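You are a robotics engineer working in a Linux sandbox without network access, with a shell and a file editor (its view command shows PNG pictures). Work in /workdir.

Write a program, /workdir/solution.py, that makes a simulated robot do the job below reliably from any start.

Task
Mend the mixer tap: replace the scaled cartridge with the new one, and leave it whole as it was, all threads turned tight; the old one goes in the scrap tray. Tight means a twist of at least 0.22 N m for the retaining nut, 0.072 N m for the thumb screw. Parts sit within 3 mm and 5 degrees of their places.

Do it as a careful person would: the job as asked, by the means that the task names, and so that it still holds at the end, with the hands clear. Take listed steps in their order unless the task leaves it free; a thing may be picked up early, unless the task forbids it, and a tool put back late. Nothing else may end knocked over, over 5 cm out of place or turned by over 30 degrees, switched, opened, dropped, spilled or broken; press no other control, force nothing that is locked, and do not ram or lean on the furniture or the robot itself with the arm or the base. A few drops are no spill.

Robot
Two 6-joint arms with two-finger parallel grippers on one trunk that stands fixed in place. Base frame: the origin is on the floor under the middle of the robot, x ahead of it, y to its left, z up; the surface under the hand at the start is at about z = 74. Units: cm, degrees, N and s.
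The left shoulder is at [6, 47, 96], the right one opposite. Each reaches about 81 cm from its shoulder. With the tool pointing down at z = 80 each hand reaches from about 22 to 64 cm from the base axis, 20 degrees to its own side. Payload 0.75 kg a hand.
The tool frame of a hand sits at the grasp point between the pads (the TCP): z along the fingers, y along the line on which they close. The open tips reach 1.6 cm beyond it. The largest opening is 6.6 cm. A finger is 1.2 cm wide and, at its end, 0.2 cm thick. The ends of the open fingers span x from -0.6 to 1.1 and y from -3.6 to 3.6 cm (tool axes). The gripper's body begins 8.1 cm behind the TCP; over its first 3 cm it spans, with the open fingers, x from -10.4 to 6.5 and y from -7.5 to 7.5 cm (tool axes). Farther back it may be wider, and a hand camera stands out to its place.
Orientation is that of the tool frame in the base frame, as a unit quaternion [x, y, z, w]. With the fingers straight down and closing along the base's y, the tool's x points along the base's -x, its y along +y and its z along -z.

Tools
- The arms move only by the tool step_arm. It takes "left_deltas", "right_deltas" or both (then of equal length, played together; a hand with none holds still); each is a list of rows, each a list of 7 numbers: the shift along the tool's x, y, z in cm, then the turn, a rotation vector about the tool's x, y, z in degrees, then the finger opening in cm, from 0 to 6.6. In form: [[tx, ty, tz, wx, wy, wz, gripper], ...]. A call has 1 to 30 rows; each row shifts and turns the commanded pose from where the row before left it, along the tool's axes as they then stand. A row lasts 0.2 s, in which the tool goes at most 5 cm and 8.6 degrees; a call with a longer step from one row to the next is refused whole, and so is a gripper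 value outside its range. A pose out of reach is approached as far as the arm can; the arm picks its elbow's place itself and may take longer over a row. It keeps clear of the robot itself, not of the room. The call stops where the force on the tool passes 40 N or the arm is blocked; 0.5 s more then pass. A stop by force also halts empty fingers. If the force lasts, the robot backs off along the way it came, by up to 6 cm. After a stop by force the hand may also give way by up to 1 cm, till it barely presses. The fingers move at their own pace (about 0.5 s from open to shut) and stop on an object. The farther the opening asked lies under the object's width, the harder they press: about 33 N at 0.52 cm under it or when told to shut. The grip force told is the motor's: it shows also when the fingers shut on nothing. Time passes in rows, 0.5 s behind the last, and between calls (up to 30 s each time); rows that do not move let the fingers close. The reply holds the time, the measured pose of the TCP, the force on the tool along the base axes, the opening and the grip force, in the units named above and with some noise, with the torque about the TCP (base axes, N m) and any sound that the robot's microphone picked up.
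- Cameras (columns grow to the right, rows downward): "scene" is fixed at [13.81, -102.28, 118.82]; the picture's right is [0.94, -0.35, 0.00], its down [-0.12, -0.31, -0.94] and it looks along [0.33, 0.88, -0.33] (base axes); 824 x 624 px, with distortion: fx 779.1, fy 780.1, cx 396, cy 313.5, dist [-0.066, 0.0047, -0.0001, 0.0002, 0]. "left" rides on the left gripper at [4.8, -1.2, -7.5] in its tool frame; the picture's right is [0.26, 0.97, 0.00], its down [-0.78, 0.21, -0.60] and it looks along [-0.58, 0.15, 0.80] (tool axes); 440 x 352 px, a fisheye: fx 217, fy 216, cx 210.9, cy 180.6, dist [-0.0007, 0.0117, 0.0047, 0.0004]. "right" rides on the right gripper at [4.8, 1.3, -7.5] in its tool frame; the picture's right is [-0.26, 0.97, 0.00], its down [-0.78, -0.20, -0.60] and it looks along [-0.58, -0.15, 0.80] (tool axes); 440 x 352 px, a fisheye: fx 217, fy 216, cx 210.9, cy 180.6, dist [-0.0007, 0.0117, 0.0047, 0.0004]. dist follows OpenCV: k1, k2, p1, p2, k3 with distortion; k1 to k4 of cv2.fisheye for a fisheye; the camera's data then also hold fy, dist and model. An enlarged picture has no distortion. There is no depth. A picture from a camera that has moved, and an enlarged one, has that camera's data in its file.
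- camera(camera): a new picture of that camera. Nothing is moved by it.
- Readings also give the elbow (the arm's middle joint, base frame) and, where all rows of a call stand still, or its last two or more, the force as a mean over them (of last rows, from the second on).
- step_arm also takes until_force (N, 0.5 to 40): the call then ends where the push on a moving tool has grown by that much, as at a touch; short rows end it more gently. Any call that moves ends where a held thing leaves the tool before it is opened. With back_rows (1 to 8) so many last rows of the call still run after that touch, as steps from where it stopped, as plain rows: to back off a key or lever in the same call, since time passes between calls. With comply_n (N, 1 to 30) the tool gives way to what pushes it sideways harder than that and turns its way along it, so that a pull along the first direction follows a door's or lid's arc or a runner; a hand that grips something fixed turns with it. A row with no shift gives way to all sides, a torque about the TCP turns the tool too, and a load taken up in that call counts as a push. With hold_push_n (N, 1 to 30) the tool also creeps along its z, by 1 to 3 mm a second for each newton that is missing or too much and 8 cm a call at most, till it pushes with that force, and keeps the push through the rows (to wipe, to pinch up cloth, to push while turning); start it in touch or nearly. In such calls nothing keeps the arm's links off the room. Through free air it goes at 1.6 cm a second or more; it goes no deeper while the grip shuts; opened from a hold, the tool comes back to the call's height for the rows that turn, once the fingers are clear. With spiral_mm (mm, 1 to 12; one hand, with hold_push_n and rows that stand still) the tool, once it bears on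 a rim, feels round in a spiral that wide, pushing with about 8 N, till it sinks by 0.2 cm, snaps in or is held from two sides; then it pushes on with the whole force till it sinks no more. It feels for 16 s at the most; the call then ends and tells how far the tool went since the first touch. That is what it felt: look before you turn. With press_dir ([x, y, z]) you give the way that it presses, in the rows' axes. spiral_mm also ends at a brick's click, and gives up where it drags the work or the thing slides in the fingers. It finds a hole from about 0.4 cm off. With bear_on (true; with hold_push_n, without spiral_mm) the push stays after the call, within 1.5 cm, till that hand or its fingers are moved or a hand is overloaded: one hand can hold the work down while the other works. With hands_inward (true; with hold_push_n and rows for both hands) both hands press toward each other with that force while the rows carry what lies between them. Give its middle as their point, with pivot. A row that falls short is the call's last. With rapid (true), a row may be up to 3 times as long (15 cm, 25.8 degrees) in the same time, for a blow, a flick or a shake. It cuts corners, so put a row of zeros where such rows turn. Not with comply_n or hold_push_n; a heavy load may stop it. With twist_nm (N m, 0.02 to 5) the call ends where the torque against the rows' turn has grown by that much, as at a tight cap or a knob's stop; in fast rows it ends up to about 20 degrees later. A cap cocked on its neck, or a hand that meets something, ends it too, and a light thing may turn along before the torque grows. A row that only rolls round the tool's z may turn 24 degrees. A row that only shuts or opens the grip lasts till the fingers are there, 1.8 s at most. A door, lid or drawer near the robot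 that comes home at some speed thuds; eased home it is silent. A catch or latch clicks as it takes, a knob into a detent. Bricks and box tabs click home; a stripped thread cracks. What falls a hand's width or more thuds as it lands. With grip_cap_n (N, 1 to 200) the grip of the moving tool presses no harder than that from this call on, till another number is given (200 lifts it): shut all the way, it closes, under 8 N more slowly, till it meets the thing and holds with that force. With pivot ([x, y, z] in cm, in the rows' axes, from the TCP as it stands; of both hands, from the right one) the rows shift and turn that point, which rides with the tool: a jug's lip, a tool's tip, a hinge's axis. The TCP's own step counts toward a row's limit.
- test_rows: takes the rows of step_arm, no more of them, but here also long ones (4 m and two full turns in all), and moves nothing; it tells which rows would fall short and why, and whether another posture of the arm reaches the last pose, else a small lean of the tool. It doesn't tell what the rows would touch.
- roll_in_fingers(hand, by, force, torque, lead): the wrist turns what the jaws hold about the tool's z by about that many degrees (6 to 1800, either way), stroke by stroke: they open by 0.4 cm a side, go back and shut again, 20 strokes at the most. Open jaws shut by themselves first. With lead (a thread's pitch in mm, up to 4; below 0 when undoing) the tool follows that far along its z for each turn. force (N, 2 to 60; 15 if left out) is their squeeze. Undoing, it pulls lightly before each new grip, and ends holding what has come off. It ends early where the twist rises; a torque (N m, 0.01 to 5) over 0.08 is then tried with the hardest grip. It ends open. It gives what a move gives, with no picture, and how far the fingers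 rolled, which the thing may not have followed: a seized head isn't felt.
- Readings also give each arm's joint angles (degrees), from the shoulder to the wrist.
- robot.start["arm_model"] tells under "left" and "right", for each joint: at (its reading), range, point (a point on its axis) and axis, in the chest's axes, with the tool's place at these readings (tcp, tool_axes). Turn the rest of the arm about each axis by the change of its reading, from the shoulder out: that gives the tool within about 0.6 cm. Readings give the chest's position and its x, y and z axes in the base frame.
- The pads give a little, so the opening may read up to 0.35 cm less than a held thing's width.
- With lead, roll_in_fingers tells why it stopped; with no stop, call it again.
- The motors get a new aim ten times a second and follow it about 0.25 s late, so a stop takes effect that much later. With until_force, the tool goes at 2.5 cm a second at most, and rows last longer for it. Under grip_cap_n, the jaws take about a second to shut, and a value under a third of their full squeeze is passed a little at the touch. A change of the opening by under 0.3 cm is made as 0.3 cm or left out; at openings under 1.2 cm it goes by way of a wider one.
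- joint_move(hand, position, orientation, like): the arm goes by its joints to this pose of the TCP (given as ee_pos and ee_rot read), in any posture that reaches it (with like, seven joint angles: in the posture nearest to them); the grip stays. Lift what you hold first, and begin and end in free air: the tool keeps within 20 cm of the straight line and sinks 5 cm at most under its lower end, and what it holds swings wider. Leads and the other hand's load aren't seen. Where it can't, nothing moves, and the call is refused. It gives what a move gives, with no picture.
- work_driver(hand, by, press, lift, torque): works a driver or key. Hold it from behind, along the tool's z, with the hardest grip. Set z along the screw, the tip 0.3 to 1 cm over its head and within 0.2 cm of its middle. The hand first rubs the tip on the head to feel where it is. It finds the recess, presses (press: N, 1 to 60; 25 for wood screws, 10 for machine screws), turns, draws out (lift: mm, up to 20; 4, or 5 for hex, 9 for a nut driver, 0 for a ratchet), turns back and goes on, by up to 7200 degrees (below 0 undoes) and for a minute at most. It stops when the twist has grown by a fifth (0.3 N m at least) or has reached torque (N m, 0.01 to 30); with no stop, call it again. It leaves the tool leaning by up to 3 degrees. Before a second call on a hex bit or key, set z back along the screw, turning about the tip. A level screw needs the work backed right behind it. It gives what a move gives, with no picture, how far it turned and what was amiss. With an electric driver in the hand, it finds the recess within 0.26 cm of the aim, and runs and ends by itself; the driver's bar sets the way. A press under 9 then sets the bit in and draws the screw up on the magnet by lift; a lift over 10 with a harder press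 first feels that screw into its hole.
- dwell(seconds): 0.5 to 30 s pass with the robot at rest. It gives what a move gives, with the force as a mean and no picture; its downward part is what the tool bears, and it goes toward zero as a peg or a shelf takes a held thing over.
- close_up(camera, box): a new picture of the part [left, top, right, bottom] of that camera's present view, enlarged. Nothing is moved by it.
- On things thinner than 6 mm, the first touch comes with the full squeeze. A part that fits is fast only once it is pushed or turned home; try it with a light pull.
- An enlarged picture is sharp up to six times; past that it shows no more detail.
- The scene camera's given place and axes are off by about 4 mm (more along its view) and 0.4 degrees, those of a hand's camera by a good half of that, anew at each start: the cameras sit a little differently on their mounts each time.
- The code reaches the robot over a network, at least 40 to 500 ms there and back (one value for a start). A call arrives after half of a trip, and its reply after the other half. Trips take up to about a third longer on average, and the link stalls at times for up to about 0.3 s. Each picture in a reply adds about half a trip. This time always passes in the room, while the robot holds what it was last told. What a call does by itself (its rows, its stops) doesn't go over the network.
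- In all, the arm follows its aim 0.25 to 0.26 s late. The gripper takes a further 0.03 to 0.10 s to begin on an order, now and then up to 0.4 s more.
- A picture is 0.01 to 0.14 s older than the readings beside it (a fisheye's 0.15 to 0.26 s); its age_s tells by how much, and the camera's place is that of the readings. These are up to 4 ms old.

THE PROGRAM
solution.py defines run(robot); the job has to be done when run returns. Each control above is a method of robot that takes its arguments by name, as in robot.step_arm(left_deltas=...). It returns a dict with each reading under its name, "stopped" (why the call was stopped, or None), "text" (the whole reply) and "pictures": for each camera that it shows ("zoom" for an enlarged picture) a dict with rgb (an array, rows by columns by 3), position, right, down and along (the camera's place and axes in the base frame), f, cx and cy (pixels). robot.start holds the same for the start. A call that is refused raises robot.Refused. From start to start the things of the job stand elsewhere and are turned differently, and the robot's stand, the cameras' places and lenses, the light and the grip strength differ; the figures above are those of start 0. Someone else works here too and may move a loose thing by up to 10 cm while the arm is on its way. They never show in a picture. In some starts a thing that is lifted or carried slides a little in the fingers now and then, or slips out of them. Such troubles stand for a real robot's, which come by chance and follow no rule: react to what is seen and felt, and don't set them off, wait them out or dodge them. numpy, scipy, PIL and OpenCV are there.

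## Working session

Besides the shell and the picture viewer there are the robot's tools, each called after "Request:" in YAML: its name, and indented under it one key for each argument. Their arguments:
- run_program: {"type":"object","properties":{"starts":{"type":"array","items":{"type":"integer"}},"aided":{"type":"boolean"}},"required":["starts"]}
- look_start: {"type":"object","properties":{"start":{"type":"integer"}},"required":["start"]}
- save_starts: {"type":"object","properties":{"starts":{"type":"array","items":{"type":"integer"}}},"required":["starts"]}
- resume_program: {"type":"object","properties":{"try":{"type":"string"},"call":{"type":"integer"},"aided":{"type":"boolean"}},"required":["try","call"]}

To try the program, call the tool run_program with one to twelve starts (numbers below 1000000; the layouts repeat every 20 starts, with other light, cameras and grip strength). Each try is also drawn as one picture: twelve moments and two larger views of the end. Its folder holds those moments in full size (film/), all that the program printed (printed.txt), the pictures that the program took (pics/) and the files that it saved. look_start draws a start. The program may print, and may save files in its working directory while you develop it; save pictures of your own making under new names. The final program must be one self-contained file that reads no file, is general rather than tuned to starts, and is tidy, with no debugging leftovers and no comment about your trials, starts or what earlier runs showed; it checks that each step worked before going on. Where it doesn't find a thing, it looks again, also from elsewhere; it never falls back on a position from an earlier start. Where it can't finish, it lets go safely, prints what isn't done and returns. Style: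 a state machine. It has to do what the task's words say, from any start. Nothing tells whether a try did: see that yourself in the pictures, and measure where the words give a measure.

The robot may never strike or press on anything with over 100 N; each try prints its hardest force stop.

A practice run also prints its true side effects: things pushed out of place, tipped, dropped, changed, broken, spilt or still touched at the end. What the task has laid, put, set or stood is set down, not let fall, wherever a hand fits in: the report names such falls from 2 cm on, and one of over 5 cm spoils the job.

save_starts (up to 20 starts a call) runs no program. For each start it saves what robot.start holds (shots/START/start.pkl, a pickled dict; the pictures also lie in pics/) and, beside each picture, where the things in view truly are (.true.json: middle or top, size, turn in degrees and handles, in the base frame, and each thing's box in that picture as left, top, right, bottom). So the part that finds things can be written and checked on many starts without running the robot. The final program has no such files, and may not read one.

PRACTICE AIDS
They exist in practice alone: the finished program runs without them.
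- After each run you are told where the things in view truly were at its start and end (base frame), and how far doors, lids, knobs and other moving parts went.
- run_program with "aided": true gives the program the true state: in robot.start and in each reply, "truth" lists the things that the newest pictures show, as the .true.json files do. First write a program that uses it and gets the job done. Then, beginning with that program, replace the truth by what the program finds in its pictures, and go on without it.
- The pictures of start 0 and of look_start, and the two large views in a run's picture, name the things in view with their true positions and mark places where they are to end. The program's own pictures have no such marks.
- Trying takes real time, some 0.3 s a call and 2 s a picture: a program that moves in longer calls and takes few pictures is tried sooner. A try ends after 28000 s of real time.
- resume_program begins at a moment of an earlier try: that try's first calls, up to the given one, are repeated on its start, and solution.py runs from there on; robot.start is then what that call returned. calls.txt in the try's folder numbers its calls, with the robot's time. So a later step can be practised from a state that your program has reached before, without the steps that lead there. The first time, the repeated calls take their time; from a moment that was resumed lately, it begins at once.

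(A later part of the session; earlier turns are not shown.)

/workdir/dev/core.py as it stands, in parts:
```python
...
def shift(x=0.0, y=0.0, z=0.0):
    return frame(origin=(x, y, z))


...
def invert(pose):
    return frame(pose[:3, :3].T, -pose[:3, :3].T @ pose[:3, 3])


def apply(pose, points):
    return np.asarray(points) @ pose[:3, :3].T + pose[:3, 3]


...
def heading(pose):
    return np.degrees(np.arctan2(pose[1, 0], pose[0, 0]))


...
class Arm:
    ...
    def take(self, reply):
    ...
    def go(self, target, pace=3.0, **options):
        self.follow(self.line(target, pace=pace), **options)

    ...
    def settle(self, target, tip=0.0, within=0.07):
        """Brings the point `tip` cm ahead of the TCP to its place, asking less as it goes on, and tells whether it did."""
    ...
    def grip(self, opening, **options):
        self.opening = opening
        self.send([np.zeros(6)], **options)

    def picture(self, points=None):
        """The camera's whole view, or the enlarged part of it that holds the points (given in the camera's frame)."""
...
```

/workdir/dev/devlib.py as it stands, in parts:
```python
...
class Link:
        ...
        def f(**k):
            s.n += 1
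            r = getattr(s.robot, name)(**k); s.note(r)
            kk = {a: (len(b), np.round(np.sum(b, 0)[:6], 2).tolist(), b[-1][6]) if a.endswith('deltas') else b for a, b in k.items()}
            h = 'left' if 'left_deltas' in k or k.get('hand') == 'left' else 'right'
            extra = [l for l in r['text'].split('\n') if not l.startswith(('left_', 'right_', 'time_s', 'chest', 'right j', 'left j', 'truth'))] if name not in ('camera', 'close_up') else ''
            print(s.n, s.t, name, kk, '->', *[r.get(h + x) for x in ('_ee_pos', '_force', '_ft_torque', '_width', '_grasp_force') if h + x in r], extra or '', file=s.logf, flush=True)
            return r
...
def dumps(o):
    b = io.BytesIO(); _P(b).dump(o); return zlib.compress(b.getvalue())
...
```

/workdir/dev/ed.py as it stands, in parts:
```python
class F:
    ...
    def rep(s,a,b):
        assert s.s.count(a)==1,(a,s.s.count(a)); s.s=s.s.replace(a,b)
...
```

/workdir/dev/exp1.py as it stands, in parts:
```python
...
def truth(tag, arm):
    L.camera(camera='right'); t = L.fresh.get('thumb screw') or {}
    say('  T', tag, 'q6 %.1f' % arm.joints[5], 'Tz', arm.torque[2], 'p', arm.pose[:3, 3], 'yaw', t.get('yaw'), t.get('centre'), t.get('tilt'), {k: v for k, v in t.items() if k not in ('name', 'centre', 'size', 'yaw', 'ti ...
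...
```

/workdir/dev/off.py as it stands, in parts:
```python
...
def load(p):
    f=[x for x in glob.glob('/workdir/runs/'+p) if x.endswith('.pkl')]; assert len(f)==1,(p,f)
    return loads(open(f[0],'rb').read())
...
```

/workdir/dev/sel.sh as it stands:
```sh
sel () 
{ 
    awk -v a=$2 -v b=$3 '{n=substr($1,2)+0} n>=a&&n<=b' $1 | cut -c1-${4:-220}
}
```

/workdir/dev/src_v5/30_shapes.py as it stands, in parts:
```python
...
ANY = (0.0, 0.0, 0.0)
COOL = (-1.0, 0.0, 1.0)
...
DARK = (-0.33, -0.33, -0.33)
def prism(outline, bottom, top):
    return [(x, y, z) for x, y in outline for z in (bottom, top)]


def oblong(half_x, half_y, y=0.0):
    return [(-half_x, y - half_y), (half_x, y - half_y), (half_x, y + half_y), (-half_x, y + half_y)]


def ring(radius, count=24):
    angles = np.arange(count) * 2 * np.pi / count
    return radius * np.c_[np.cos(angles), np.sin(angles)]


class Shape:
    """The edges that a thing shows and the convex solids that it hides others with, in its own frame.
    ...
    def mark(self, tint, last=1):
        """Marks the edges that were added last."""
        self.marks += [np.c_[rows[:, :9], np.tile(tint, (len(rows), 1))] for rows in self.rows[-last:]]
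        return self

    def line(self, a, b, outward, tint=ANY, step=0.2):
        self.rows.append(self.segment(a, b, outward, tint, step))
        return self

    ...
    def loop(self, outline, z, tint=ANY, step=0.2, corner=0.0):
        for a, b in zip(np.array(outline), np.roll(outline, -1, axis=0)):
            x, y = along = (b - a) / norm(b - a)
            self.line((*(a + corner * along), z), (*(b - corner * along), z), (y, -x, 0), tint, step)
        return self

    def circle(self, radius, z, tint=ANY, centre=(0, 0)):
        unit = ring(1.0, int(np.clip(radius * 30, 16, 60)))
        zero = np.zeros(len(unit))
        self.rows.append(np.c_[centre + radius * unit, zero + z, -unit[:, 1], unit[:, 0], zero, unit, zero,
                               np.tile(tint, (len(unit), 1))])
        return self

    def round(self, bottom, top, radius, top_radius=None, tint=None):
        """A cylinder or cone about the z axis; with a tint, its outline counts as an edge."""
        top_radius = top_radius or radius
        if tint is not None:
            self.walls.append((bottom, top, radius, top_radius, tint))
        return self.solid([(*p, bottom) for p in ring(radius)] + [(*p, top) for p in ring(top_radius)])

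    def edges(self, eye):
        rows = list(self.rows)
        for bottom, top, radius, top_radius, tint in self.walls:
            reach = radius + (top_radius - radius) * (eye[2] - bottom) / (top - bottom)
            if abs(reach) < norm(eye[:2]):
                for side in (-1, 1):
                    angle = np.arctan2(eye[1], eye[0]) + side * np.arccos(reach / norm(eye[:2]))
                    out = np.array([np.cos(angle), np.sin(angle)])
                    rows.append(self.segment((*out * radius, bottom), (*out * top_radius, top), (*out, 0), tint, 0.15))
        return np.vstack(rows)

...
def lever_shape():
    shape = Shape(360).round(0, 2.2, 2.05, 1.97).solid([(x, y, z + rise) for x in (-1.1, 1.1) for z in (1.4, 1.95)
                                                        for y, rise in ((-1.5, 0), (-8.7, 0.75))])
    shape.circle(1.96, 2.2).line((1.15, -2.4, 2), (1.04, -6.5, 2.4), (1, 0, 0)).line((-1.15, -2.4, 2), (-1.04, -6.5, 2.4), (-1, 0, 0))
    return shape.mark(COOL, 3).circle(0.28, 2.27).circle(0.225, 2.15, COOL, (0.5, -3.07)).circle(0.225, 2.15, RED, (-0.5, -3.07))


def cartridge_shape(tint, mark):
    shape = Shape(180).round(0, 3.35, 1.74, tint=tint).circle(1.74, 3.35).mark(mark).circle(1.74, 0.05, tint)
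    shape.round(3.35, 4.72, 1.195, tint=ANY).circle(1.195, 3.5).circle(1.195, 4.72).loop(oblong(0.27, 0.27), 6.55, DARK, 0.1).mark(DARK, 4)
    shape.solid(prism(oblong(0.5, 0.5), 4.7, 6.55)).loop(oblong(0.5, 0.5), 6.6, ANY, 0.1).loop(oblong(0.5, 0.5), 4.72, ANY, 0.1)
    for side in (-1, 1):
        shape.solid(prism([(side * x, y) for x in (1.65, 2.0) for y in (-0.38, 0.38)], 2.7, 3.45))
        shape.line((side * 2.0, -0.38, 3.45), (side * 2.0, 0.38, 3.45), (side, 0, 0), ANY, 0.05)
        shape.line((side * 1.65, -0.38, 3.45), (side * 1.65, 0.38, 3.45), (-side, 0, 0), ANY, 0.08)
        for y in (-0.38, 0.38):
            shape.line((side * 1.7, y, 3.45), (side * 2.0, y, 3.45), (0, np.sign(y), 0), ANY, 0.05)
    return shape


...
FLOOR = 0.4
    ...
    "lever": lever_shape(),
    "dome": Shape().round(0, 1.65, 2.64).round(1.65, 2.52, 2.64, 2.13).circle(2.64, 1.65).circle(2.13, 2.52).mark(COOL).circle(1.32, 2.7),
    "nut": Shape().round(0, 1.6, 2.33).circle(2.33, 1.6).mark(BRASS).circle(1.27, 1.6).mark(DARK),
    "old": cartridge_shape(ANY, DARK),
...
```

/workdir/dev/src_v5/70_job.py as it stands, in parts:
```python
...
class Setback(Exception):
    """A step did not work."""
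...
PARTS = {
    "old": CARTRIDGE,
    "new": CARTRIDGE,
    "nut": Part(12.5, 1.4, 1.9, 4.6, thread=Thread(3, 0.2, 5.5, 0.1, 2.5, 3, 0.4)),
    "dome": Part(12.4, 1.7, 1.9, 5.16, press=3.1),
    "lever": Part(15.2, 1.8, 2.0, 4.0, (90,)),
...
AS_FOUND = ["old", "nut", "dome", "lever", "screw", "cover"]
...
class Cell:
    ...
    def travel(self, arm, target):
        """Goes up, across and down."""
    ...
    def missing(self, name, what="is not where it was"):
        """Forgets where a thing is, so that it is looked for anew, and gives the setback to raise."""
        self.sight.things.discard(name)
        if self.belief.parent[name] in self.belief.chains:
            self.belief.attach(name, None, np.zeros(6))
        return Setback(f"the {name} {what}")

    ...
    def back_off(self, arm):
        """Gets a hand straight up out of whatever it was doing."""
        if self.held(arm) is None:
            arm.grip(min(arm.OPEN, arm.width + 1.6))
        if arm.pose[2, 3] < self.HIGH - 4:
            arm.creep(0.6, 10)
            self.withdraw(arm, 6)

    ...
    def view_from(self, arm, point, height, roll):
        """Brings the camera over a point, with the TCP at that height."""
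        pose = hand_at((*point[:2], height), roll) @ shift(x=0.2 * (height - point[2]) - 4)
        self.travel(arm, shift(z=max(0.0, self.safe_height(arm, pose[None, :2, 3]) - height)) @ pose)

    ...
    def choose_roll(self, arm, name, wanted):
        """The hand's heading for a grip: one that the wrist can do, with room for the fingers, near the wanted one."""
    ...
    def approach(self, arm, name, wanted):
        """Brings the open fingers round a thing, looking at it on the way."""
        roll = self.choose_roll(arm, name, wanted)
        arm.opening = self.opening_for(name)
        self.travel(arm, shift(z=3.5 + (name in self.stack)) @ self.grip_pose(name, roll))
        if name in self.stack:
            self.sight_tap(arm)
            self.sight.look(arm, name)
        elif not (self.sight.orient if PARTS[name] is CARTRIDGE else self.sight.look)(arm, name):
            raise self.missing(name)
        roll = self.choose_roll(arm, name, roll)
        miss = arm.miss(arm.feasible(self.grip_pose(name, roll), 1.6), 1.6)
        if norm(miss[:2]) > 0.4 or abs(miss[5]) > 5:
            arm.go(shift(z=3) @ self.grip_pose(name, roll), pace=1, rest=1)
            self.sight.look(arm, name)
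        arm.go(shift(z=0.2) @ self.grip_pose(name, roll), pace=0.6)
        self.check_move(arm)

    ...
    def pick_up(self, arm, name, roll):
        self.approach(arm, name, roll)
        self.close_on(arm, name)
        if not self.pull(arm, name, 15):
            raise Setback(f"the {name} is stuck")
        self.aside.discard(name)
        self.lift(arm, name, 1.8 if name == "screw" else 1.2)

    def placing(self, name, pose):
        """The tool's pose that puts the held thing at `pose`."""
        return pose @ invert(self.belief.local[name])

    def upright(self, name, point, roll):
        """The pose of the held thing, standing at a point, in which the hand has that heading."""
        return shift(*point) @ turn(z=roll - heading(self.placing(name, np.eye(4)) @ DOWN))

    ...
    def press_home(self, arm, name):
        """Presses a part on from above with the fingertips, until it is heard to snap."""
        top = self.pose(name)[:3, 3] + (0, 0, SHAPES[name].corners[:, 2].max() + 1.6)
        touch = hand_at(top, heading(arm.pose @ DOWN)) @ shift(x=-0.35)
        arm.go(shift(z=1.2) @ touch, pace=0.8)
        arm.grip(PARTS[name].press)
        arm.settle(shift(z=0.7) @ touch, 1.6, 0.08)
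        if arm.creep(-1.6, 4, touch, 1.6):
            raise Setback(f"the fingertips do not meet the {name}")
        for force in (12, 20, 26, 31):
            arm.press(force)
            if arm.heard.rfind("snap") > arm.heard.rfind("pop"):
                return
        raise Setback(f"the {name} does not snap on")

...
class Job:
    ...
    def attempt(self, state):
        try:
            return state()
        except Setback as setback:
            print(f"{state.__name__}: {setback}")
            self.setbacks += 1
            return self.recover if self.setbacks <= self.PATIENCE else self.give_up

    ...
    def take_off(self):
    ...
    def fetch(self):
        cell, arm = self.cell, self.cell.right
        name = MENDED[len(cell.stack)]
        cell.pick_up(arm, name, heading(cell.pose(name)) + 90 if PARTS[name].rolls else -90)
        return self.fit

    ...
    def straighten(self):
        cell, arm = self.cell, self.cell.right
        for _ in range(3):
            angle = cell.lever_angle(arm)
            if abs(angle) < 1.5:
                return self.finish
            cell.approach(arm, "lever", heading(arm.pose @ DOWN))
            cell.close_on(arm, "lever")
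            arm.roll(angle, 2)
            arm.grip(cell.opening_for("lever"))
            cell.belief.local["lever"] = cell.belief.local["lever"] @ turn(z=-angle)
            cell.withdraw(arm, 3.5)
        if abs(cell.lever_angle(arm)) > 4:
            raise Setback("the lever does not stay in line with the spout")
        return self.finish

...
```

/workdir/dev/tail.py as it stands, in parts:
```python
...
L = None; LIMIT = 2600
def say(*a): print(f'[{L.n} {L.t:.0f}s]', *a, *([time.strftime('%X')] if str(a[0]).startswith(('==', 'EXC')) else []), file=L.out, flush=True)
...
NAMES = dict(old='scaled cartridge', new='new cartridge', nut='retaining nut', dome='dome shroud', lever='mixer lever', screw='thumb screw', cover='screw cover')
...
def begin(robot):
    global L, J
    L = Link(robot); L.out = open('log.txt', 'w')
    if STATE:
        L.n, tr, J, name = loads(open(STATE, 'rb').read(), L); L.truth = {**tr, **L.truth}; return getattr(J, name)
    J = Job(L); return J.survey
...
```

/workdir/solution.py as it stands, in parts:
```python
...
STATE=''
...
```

```bash
cd /workdir/runs; grep -l "left the tool" */calls_log.txt; for f in $(grep -l "left the tool" */calls_log.txt); do echo == $f; grep -B5 -A1 "left the tool" $f | cut -c1-250 | head -9; done; ls -d 019* 020* | while read d; do echo $d $(tail -1 $d/calls_log.txt | cut -c1-12); done | xargs -n 12; . ../dev/sel.sh; sel 026_start2/log.txt 536 560 200
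```

```text
016_start0/calls_log.txt
016_start4/calls_log.txt
017_start0/calls_log.txt
019_start2/calls_log.txt
019_start9/calls_log.txt
020_start2/calls_log.txt
025_start11/calls_log.txt
025_start2/calls_log.txt
025_start22/calls_log.txt
026_start2/calls_log.txt
== 016_start0/calls_log.txt
367 671.2 step_arm {'right_deltas': (2, [0.03, -0.03, 0.31, -0.33, -0.04, 0.03], 0.0)} -> [40.24, -13.1, 90.54] [-16.2, 7.0, 8.9] [-0.04, 0.14, -0.02] 4.56 32.2 
368 672.4 step_arm {'right_deltas': (2, [0.03, -0.03, 0.31, -0.33, -0.04, 0.03], 0.0)} -> [40.2, -12.86, 90.18] [-17.1, 6.8, 8.3] [0.23, -0.04, -0.01] 4.56 32.5 
369 673.6 step_arm {'right_deltas': (2, [0.02, -0.01, 0.2, -0.22, -0.03, 0.03], 0.0)} -> [40.21, -12.82, 90.07] [-13.9, 11.1, 9.7] [0.07, 0.17, -0.02] 4.56 32.3 
370 674.6 step_arm {'right_deltas': (1, [-0.02, 0.0, -0.24, 0.0, 0.0, 0.0], 0.0)} -> [40.22, -12.82, 90.05] [-16.2, 7.7, 5.6] [0.37, 0.02, -0.14] 4.56 31.6 
371 675.8 step_arm {'right_deltas': (2, [0.88, 0.34, -1.08, 1.58, 1.6, -0.18], 0.0)} -> [40.76, -13.62, 90.47] [-5.4, 16.2, 6.0] [0.25, 0.32, -0.12] 4.56 32.3 
372 677.8 step_arm {'right_deltas': (2, [-0.15, -0.25, 0.95, -0.87, -0.09, -0.22], 0.0)} -> [44.66, -18.43, 89.54] [-4.0, -2.7, -1.2] [0.05, -0.14, -0.01] 0.0 25.7 ['heard: thud', 'stopped in row 2 (right hand): the held thing left the tool; the comm
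373 681.3 step_arm {'right_deltas': (13, [-6.33, -1.1, -1.34, 2.48, -2.29, -5.26], 0.0)} -> [41.79, -14.84, 89.87] [3.5, -2.1, -3.5] [-0.11, 0.03, 0.02] 0.0 25.2 
== 016_start4/calls_log.txt
366 734.9 step_arm {'right_deltas': (2, [-0.09, -0.06, 0.12, -0.09, -0.03, -0.13], 0.0)} -> [39.57, -13.55, 89.64] [-13.6, 5.0, 2.6] [0.1, -0.04, -0.02] 4.55 31.0 
367 736.3 step_arm {'right_deltas': (2, [-0.05, -0.2, -0.24, 0.41, 0.1, -0.13], 0.0)} -> [39.55, -13.54, 89.59] [-14.0, 2.8, 0.0] [0.15, 0.09, -0.08] 4.55 30.9 
368 737.8 step_arm {'right_deltas': (2, [0.04, -0.08, 0.29, -0.22, -0.06, 0.01], 0.0)} -> [39.42, -13.36, 89.42] [-18.2, 0.9, 2.6] [0.08, 0.15, -0.07] 4.55 30.3 
369 739.1 step_arm {'right_deltas': (2, [0.38, 0.0, 0.15, -0.08, -0.02, 0.44], 0.0)} -> [39.36, -13.28, 89.33] [-19.8, 0.3, 5.3] [0.03, 0.16, -0.03] 4.55 31.0 
370 740.5 step_arm {'right_deltas': (2, [0.37, 0.01, 0.14, -0.08, -0.02, 0.43], 0.0)} -> [39.39, -13.25, 89.16] [-20.9, 0.6, 5.0] [0.02, 0.07, -0.11] 4.58 30.8 
371 742.0 step_arm {'right_deltas': (2, [0.36, 0.04, 0.14, -0.11, -0.03, 0.43], 0.0)} -> [43.06, -17.03, 88.97] [-2.4, -2.1, -1.2] [0.05, -0.17, 0.0] 0.0 24.2 ['heard: thud', 'stopped in row 1 (right hand): the held thing left the tool; the commanded
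372 743.4 step_arm {'right_deltas': (2, [-4.82, -0.63, 1.7, -2.14, -0.49, -5.83], 0.0)} -> [41.37, -15.13, 88.53] [6.9, -1.7, 9.7] [-0.1, 0.22, -0.05] 0.0 24.5 
== 017_start0/calls_log.txt
389 708.0 step_arm {'right_deltas': (1, [0.0, 0.0, 0.0, 0.0, 0.0, 0.0], 0.0)} -> [40.62, -13.55, 88.67] [-5.1, -3.6, -0.8] [0.11, -0.19, 0.05] 4.68 6.3 
390 709.2 step_arm {'right_deltas': (1, [0.0, 0.0, 0.0, 0.0, 0.0, 0.0], 5.699999999999999)} -> [40.63, -13.54, 88.67] [-3.4, -2.9, 0.0] [0.07, -0.06, 0.04] 5.69 0.1 
391 712.8 step_arm {'right_deltas': (14, [0.0, 0.0, 0.0, 0.0, 0.0, -323.84], 5.699999999999999)} -> [40.77, -13.58, 88.74] [-4.1, -3.9, -1.0] [0.09, -0.14, 0.05] 5.69 0.0 
392 714.0 step_arm {'right_deltas': (2, [-0.35, -0.18, 0.3, -0.2, -0.55, -0.34], 5.699999999999999)} -> [40.72, -13.54, 88.7] [-1.4, -0.2, 0.8] [0.04, -0.15, 0.0] 5.69 0.0 
393 716.0 step_arm {'right_deltas': (1, [0.0, 0.0, 0.0, 0.0, 0.0, 0.0], 0.0), 'grip_cap_n': 8} -> [40.67, -13.58, 88.68] [-1.7, -2.6, 1.6] [0.0, -0.22, 0.0] 4.61 9.6 
394 720.4 step_arm {'right_deltas': (14, [0.0, 0.0, 0.0, 0.0, 0.0, 323.9], 0.0)} -> [41.01, -13.25, 88.77] [-0.5, 0.5, -2.6] [-0.02, 0.1, -0.02] 4.2 6.5 ['stopped in row 14 (right hand): the held thing left the tool; the commanded pose is now the mea
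395 721.4 step_arm {'right_deltas': (1, [0.0, 0.0, 0.0, 0.0, 0.0, 0.0], 0.0)} -> [41.02, -13.24, 88.77] [-0.2, 0.1, -1.3] [-0.03, 0.06, 0.01] 4.2 5.7 
== 019_start2/calls_log.txt
141 269.1 step_arm {'right_deltas': (8, [0.09, -0.02, -2.74, -0.55, -0.38, -0.14], 0.0)} -> [39.62, -0.58, 95.96] [-2.9, -3.2, -3.6] [0.18, -0.12, 0.01] 4.0 29.1 
142 269.1 close_up {'camera': 'right', 'box': [84, 17, 285, 217]} -> 
143 274.6 step_arm {'right_deltas': (17, [-24.85, -23.05, 3.98, 2.78, -0.01, 87.05], 0.0)} -> [42.1, -37.76, 91.8] [0.5, -0.6, 1.7] [-0.08, 0.2, 0.03] 4.0 29.1 
144 274.6 close_up {'camera': 'right', 'box': [83, 17, 285, 218]} -> 
145 274.6 close_up {'camera': 'right', 'box': [86, 0, 338, 248]} -> 
146 280.1 step_arm {'right_deltas': (8, [-0.51, 3.3, 12.74, -1.15, -3.3, -0.02], 0.0)} -> [45.29, -38.18, 81.92] [1.1, 1.1, 2.2] [0.0, 0.18, -0.02] 0.0 21.6 ['heard: thud', 'stopped in row 6 (right hand): the held thing left the tool; the commanded p
147 281.2 step_arm {'right_deltas': (1, [0.0, 0.0, 0.0, 0.0, 0.0, 0.0], 1.6)} -> [45.29, -38.19, 81.89] [1.4, 0.3, -1.1] [0.0, -0.07, 0.01] 1.6 0.0 
== 019_start9/calls_log.txt
156 292.6 step_arm {'right_deltas': (8, [0.28, 0.11, -2.63, -0.2, 0.2, -0.24], 0.0)} -> [37.7, -13.89, 91.35] [0.8, 1.4, -4.8] [0.15, -0.12, -0.03] 5.12 33.0 
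157 292.6 close_up {'camera': 'right', 'box': [137, 83, 286, 233]} -> 
158 297.4 step_arm {'right_deltas': (14, [-29.45, 1.69, -1.95, -1.21, -0.74, 18.81], 0.0)} -> [44.13, -42.64, 92.34] [0.1, 0.0, 3.7] [-0.04, 0.21, 0.01] 5.12 33.2 
159 297.4 close_up {'camera': 'right', 'box': [138, 83, 286, 233]} -> 
160 297.4 close_up {'camera': 'right', 'box': [84, 0, 322, 240]} -> 
161 304.0 step_arm {'right_deltas': (8, [-1.05, 4.32, 13.6, 0.3, -0.52, 2.02], 0.0)} -> [48.2, -43.05, 78.75] [2.0, -0.3, 1.9] [-0.02, 0.2, 0.05] 0.0 19.5 ['stopped in row 8 (right hand): the held thing left the tool; the commanded pose is now the me
162 305.2 step_arm {'right_deltas': (1, [0.0, 0.0, 0.0, 0.0, 0.0, 0.0], 1.6)} -> [48.18, -43.09, 78.73] [-0.8, -0.1, -0.3] [0.03, 0.04, -0.04] 1.61 0.1 
== 020_start2/calls_log.txt
133 311.8 step_arm {'right_deltas': (14, [0.0, 0.0, 0.0, 0.0, 0.0, 323.81], 3.05)} -> [39.82, -0.46, 94.66] [4.9, 7.4, 1.1] [-0.13, 0.15, 0.02] 3.02 0.0 
134 313.9 step_arm {'right_deltas': (2, [-0.33, -0.21, 2.41, 1.42, -2.75, 0.09], 3.05)} -> [39.53, -0.61, 93.23] [-6.4, -9.2, -0.9] [0.13, -0.1, -0.04] 3.02 0.3 
135 315.9 step_arm {'right_deltas': (2, [0.26, 0.17, -1.71, -0.74, 2.16, 0.05], 3.05)} -> [39.62, -0.55, 93.22] [2.6, 4.3, -2.0] [-0.03, 0.04, 0.02] 3.02 0.0 
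136 317.8 step_arm {'right_deltas': (2, [0.05, 0.08, -0.66, -0.25, 0.75, 0.05], 3.05)} -> [39.75, -0.39, 94.06] [4.9, 6.6, -0.8] [-0.01, 0.04, -0.01] 3.02 0.0 
137 319.7 step_arm {'right_deltas': (1, [0.0, 0.0, 0.0, 0.0, 0.0, 0.0], 0.0), 'grip_cap_n': 200} -> [39.76, -0.39, 94.09] [7.6, 10.3, 0.7] [-0.18, 0.14, -0.07] 1.43 28.4 
138 322.9 step_arm {'right_deltas': (14, [0.0, 0.0, 0.0, 0.0, 0.0, -324.0], 0.0)} -> [39.85, -0.41, 95.38] [3.2, 5.4, 0.8] [-0.15, 0.16, 0.02] 0.0 20.9 ['stopped in row 5 (right hand): the held thing left the tool; the commanded pose is now the measu
139 325.5 step_arm {'right_deltas': (1, [0.0, 0.0, 0.0, 0.0, 0.0, 0.0], 1.6)} -> [39.86, -0.4, 95.29] [-3.7, -4.4, -1.6] [0.17, -0.11, -0.01] 1.6 0.2 
--
153 358.6 step_arm {'right_deltas': (2, [0.22, 0.02, -0.52, -0.43, 0.8, -0.1], 3.05)} -> [39.76, -0.52, 94.79] [-3.3, -5.6, -2.6] [0.17, -0.12, -0.01] 3.0 0.1 
== 025_start11/calls_log.txt
223 431.5 step_arm {'right_deltas': (4, [0.0, 0.0, 0.0, 0.0, 0.0, 3.0], 0.0)} -> [40.36, -20.13, 93.57] [1.2, -1.1, 2.6] [-0.04, 0.18, 0.12] 1.4 33.0 
224 433.2 step_arm {'right_deltas': (4, [0.0, 0.0, 0.0, 0.0, 0.0, 3.0], 0.0)} -> [40.38, -20.17, 93.57] [0.2, -2.4, 1.1] [-0.09, -0.08, 0.1] 1.39 33.0 
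225 433.2 camera {'camera': 'right'} -> 
226 435.3 step_arm {'right_deltas': (4, [0.0, 0.0, 0.0, 0.0, 0.0, 3.0], 0.0)} -> [40.41, -20.19, 93.59] [-3.1, -4.4, 0.8] [-0.05, -0.08, 0.08] 1.39 33.3 
227 437.0 step_arm {'right_deltas': (4, [0.0, 0.0, 0.0, 0.0, 0.0, 3.0], 0.0)} -> [40.42, -20.22, 93.59] [-4.4, -7.1, 0.4] [0.01, -0.21, 0.13] 1.39 32.7 
228 438.7 step_arm {'right_deltas': (4, [0.0, 0.0, 0.0, 0.0, 0.0, 3.0], 0.0)} -> [40.86, -20.76, 93.63] [0.9, 0.5, -1.0] [0.11, 0.0, -0.01] 0.0 24.2 ['stopped in row 4 (right hand): the held thing left the tool; the commanded pose is now the measured
229 438.7 camera {'camera': 'right'} -> 
== 025_start2/calls_log.txt
118 217.4 step_arm {'right_deltas': (1, [0.0, 0.0, 0.0, 0.0, 0.0, 0.0], 3.05)} -> [39.82, -0.61, 93.94] [-4.5, -6.0, -3.9] [0.13, -0.12, -0.02] 3.02 0.2 
119 221.1 step_arm {'right_deltas': (14, [0.0, 0.0, 0.0, 0.0, 0.0, 323.86], 3.05)} -> [39.75, -0.58, 93.85] [7.8, 11.6, 2.1] [-0.12, 0.16, 0.04] 3.02 0.0 
120 222.2 step_arm {'right_deltas': (2, [-0.11, -0.31, -0.3, 0.04, -0.06, -0.25], 3.05)} -> [39.53, -0.72, 93.83] [-1.9, -2.8, -3.2] [0.13, -0.12, -0.01] 3.02 0.1 
121 223.3 step_arm {'right_deltas': (2, [0.2, 0.05, 0.75, 0.09, -0.28, -0.02], 3.05)} -> [39.59, -0.56, 93.89] [-3.4, -6.5, -1.8] [-0.11, 0.05, -0.01] 3.02 0.1 
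122 224.4 step_arm {'right_deltas': (1, [0.0, 0.0, 0.0, 0.0, 0.0, 0.0], 0.0)} -> [39.9, -0.62, 94.27] [1.2, -1.7, 1.2] [-0.24, 0.04, -0.04] 1.43 29.0 
123 226.4 step_arm {'right_deltas': (14, [0.0, 0.0, 0.0, 0.0, 0.0, -323.87], 0.0)} -> [39.38, -0.26, 94.1] [5.8, 7.0, 2.7] [-0.18, 0.07, 0.02] 0.0 21.3 ['stopped in row 6 (right hand): the held thing left the tool; the commanded pose is now the measu
124 228.1 step_arm {'right_deltas': (1, [0.0, 0.0, 0.0, 0.0, 0.0, 0.0], 1.6)} -> [38.82, 0.25, 94.18] [0.1, 2.5, 0.1] [0.13, -0.06, -0.01] 1.57 0.1 
== 025_start22/calls_log.txt
257 528.4 step_arm {'right_deltas': (4, [0.0, 0.0, 0.0, 0.0, 0.0, 3.0], 0.0)} -> [40.4, -1.0, 93.41] [-7.6, -9.3, -7.3] [0.1, -0.19, 0.07] 1.42 32.9 ['stops so far: 1']
258 530.1 step_arm {'right_deltas': (4, [0.0, 0.0, 0.0, 0.0, 0.0, 3.0], 0.0)} -> [40.37, -0.99, 93.41] [-6.8, -8.0, -5.9] [0.09, -0.17, 0.15] 1.39 32.7 ['stops so far: 1']
259 531.9 step_arm {'right_deltas': (4, [0.0, 0.0, 0.0, 0.0, 0.0, 3.0], 0.0)} -> [40.35, -0.99, 93.42] [-8.2, -10.0, -5.3] [0.03, -0.17, 0.12] 1.42 33.2 ['stops so far: 1']
260 531.9 camera {'camera': 'right'} -> 
261 534.4 step_arm {'right_deltas': (4, [0.0, 0.0, 0.0, 0.0, 0.0, 3.0], 0.0)} -> [40.31, -0.96, 93.41] [6.0, 9.7, 0.8] [-0.29, -0.03, 0.01] 1.39 33.2 ['stops so far: 1']
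262 536.4 step_arm {'right_deltas': (4, [0.0, 0.0, 0.0, 0.0, 0.0, 3.0], 0.0)} -> [39.64, -0.78, 93.6] [-1.1, -1.3, 1.8] [0.09, -0.14, -0.02] 0.0 23.7 ['stops so far: 1', 'stopped in row 4 (right hand): the held thing left the tool; the commanded pose
263 538.2 step_arm {'right_deltas': (4, [0.0, 0.0, 0.0, 0.0, 0.0, 3.0], 0.0)} -> [39.64, -0.76, 93.6] [5.5, 6.3, 3.7] [-0.14, 0.11, 0.03] 0.0 24.1 ['stops so far: 1']
== 026_start2/calls_log.txt
531 919.8 step_arm {'right_deltas': (2, [0.01, 0.03, -0.88, -0.9, 0.19, 0.0], 0.0)} -> [45.39, -38.22, 76.35] [4.4, 1.9, -6.2] [0.0, -0.22, 0.04] 4.0 28.8 
532 920.9 step_arm {'right_deltas': (2, [-0.0, 0.01, -0.3, -0.3, 0.06, 0.01], 0.0)} -> [45.46, -38.25, 76.59] [5.5, 1.4, -6.2] [0.02, -0.12, -0.01] 4.0 29.4 
533 922.0 step_arm {'right_deltas': (2, [-0.02, -0.05, -0.17, -0.13, 0.03, 0.01], 0.0)} -> [45.4, -38.24, 76.81] [6.8, 1.1, -6.8] [0.04, -0.19, -0.03] 4.0 28.9 
534 923.8 step_arm {'right_deltas': (5, [0.07, 0.19, -1.35, -0.2, 0.08, -0.04], 0.0)} -> [45.29, -38.29, 77.98] [1.6, 1.2, -6.6] [0.05, -0.16, -0.03] 4.0 29.4 
535 923.8 close_up {'camera': 'right', 'box': [82, 17, 286, 221]} -> 
536 927.4 step_arm {'right_deltas': (22, [27.77, 18.91, -16.46, -7.0, -5.97, -82.12], 0.0)} -> [45.08, -38.22, 89.21] [1.1, 0.4, 1.1] [-0.1, 0.13, 0.03] 0.0 22.4 ['stopped in row 4 (right hand): the held thing left the tool; the commanded pose is now
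537 928.6 step_arm {'right_deltas': (1, [0.0, 0.0, 0.0, 0.0, 0.0, 0.0], 1.6)} -> [45.1, -38.32, 89.22] [-1.7, -0.6, -0.1] [0.04, 0.06, 0.0] 1.6 0.0 
019_start1 565 838.9 cl 019_start10 315 781.7 ca 019_start11 515 929.0 cl
019_start13 330 978.1 ca 019_start14 331 902.6 ca 019_start2 239 416.5 st
019_start3 1346 1657.0 019_start5 1489 1827.3 019_start6 635 980.2 cl 019_start7 700
1109.3 c 019_start8 642 951.8 cl 019_start9 366 648.5 ca 020_start2 213
531.8 st 020_start20 112 221.8 cl 020_start23 124 235.4 cl 020_start24 91
189.4 ste 020_start25 671 1642.5 c 020_start30 137 252.3 st 020_start32 110
222.4 st 020_start33 130 240.1 st 020_start34 85 181.5 ste 020_start35 87
188.5 ste 020_start36 99 215.2 clo 020_start9 114 217.8 cl
[536 927s]   ** right p[ 45.56 -38.15  89.16] F[1.1 0.4 1.1] Tz 0.03 q6 100.5 w 0.0 22.4 stopped in row 4 (right hand): the held thing left the tool; the commanded pose is now the measured one 
[536 927s] !! SETBACK the lever left the fingers | truth {'mixer body': ([38.1, -0.3, 80.7], -100.0, 0), 'new cartridge': ([40.0, -0.6, 87.7], -100.0, 0), 'mixer lever': ([47.3, -36.7, 75.9], -179.0, 
[536 927s] == STATE recover ['new', 'nut', 'dome'] 118 MB 13:44:55
[541 933s]   creep 0.6 10 -> True p[ 45.53 -38.22  89.73] F[ 7.3  2.3 -2.5] Tz -0.01 q6 100.6 w 1.6 0.0  
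[543 936s] == STATE resume ['new', 'nut', 'dome'] 118 MB 13:45:06
[543 936s] == STATE retrieve ['new', 'nut', 'dome'] 118 MB 13:45:06
[544 938s] hunt right lever 22 94
[546 942s]    fit lever OK n 134 share 0.69 0.66 sur 1.1 [ 0.2   0.    0.13  0.03  0.04 -0.38]
[546 942s]    fit lever FAIL n 134 share 0.26 0.26 sur 1.5 [ 0.48 -0.74  0.03  0.02  0.    0.03]
[546 942s]    fit lever FAIL n 134 share 0.19 0.19 sur 0.3 [ 0.18 -0.05 -0.01 -0.   -0.   -0.16]
[546 942s]    fit lever FAIL n 134 share 0.16 0.15 sur 0.9 [ 0.04 -0.49 -0.02 -0.01  0.    1.29]
[546 942s] == STATE resume ['new', 'nut', 'dome'] 118 MB 13:45:18
[546 942s] == STATE fetch ['new', 'nut', 'dome'] 118 MB 13:45:18
[546 942s] approach right lever 269.61
[548 952s]    fit lever OK n 134 share 0.78 0.78 sur 3.2 [ 0.06  0.04  0.15 -0.29  0.04  0.95]
[548 952s]    truth lever [47.3, -36.7, 75.9] [74.4, 77.3] yaw -179.0 tilt 0 | belief [ 47.82 -40.04  74.35] yaw -180 tilt 0.0
[549 955s]   settle 1.6 -> True [ 0.03 -0.04 -0.1   0.31 -0.23  0.  ] elbow 102
[550 957s]   close_on right lever -> p[ 47.81 -40.    76.43] F[-1.5  0.1  4.6] Tz 0.0 q6 97.0 w 4.0 28.7  
[554 961s]   creep 0.5 15 -> True p[ 47.81 -40.04  76.9 ] F[ 7.2  1.4 -5.5] Tz -0.02 q6 96.8 w 4.0 29.4  
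[556 963s]    fit lever OK n 134 share 0.72 0.69 sur 2.6 [ 0.03 -0.03 -0.06 -1.35  0.11 -0.11]
[556 963s]    truth lever [47.2, -36.7, 77.6] [76.1, 79.0] yaw -180.0 tilt 0 | belief [ 47.73 -40.04  76.01] yaw -180 tilt 1.3
[556 963s]   lift right lever 1.2 -> [ 0.01 -0.02  2.11] [-0.02 -0.01 -1.  ]
[556 963s] == STATE fit ['new', 'nut', 'dome'] 118 MB 13:45:52
[556 963s] mount right lever tap 15.2 -9.94 0.0
[558 970s]    fit lever OK n 134 share 0.68 0.71 sur 2.2 [ 0.01  0.05 -0.09  0.36 -0.19 -0.18]
[558 970s]    truth lever [40.2, -0.7, 94.4] [92.1, 96.8] yaw -99.0 tilt 10 | belief [44.27 -1.14 93.26] yaw -99 tilt 9.2
[559 970s]    fit tap OK n 118 share 0.99 sur 1.3 [-0.02 -0.03  0.13 -0.09  0.03 -0.06]
[559 970s]    fit dome OK n 32 share 0.88 sur 0.8 [ 0.02 -0.   -0.04 -0.    0.08  0.  ]
[560 970s]    fit dome OK n 32 share 0.75 sur 0.4 [ 0.   -0.   -0.02  0.03  0.04  0.  ]
[560 970s]    truth dome [40.0, -0.7, 87.8] [86.4, 89.1] yaw -99.0 tilt 0 | belief [40.51 -0.59 86.4 ] yaw -100 tilt 0.1
```

```bash
cd /workdir/dev; python3 - <<'E'
from ed import F
with F('src/70_job.py') as f:
    f.rep("""        roll = self.choose_roll(arm, name, roll)
        miss""","""        roll = self.choose_roll(arm, name, wanted if PARTS[name].rolls else roll)
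        miss""")
    f.rep("""        cell.pick_up(arm, name, heading(cell.pose(name)) + 90 if PARTS[name].rolls else -90)
""","""        cell.pick_up(arm, name, 0 if PARTS[name].rolls else -90)
""")
    f.rep("""        arm.go(shift(z=1.2) @ touch, pace=0.8)
        arm.grip(PARTS[name].press)
        arm.settle(shift(z=0.7) @ touch, 1.6, 0.08)
""","""        arm.go(shift(z=1.2) @ touch, pace=0.8)
        arm.settle(shift(z=0.9) @ touch, 1.6, 0.25)
        arm.grip(PARTS[name].press)
        if arm.width > PARTS[name].press + 0.3:
            raise Setback(f"the fingertips catch the {name}")
        arm.settle(shift(z=0.7) @ touch, 1.6, 0.08)
""")
    f.rep("if abs(angle) < 1.5:","if abs(angle) < 2.5:")
with F('src/30_shapes.py') as f:
    f.rep("""    shape.circle(1.96, 2.2).line((1.15, -2.4, 2), (1.04, -6.5, 2.4), (1, 0, 0)).line((-1.15, -2.4, 2), (-1.04, -6.5, 2.4), (-1, 0, 0))
    return shape.mark(COOL, 3).circle(0.28, 2.27)""","""    for side in (-1, 1):
        shape.line((side * 1.15, -2.4, 2), (side * 1.04, -6.5, 2.4), (side, 0, 0))
    shape.circle(1.96, 2.2).mark(COOL, 3)
    return shape.circle(0.28, 2.27)""")
    f.rep("""    shape.round(3.35, 4.72, 1.195, tint=ANY).circle(1.195, 3.5).circle(1.195, 4.72).loop(oblong(0.27, 0.27), 6.55, DARK, 0.1).mark(DARK, 4)
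""","""    shape.round(3.35, 4.72, 1.195, tint=ANY).circle(1.195, 3.5).circle(1.195, 4.72)
    shape.loop(oblong(0.27, 0.27), 6.55, DARK, 0.1).mark(DARK, 4)
""")
    f.rep("""    "dome": Shape().round(0, 1.65, 2.64).round(1.65, 2.52, 2.64, 2.13).circle(2.64, 1.65).circle(2.13, 2.52).mark(COOL).circle(1.32, 2.7),
""","""    "dome": (Shape().round(0, 1.65, 2.64).round(1.65, 2.52, 2.64, 2.13)
             .circle(2.64, 1.65).circle(2.13, 2.52).mark(COOL).circle(1.32, 2.7)),
""")
E
cat > exp2.py <<'E'
import os
def drop(job, name, k):
    cell = job.cell; arm = cell.right
    tray = cell.pose('tray')
    spot = dict(new=(2,0), cover=(-7,-7), screw=(0,-5), lever=(3,7), dome=(-7,0), nut=(-7,7), old=(7,-3))[name]
    point = tray[:3, 3] + (*spot, FLOOR)
    h = [3, 6, 9, 12][k % 4]; v = [0, 0, 2.5][k // 4 % 3]
    pose = cell.upright(name, point + (0, 0, h), -90 if name != 'lever' else -90)
    cell.travel(arm, cell.placing(name, shift(y=1.5*v) @ pose))
    way = arm.pose[:3, :3].T @ np.array([0, -v, 0.])
    w = PARTS[name].width + 0.8
    arm.take(L.step_arm(right_deltas=[[*map(float, way), 0, 0, 0, g] for g in (0, w, w)] + [[0, 0, 0, 0, 0, 0, w]] * 6))
    arm.opening = 6.6
    cell.missing(name)
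    cell.back_off(arm)
    cell.view_from(arm, point, 92, -90 + 40 * (k % 5))
    v_ = arm.picture()
    t = L.truth.get(NAMES[name]); say('DROP', name, 'h', h, 'v', v, 'from', point, 'fresh' if NAMES[name] in L.fresh else 'stale', t)
    arm.picture(apply(invert(cell.belief.pose(arm.eye)), point + prism(ring(10, 8), 0, 3)))
    if t: arm.picture(apply(invert(cell.belief.pose(arm.eye)), np.array(t['centre']) + prism(ring(4, 8), -1, 2)))
def run(robot):
    state = begin(robot); job = J; cell = job.cell; arm = cell.right
    k = int(abs(robot.start['right_ee_pos'][0] * 1000 + robot.start['right_ee_pos'][1] * 100)) 
    say('cwd', os.getcwd(), k)
    try:
        while state.__name__ != 'take_off': state = job.attempt(state)
        cell.pick_up(arm, 'new', 0); drop(job, 'new', k)
        for i, name in enumerate(AS_FOUND[::-1]):
            say('== STATE', name)
            job.take_off()
            open(f'state_{L.n:03d}_drop_{name}.bin', 'wb').write(dumps((L.n, L.truth, job, 'resume')))
            drop(job, name, k + i + 1)
            open(f'state_{L.n:03d}_dropped_{name}.bin', 'wb').write(dumps((L.n, L.truth, job, 'resume')))
    except Exception as e:
        say('EXC', traceback.format_exc()); print('EXC at', L.n, repr(e))
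E
cat tail.py exp2.py > /tmp/t.py; cd ..; python3 dev/build.py /tmp/t.py; cd dev; python3 chk.py; python3 - <<'E'
import pickle
s=pickle.load(open('/workdir/shots/0/start.pkl','rb')); print(s['arm_model']['right']['range'], s['arm_model']['right']['at'])
E
```

```text
long lines []
[[-175.0, 175.0], [-104.0, 70.0], [0.0, 0.0], [2.0, 178.0], [-175.0, 175.0], [-105.0, 126.0], [-175.0, 175.0]] [39.79, 3.95, 0.0, 85.42, 0.04, 91.46, 39.42]
```

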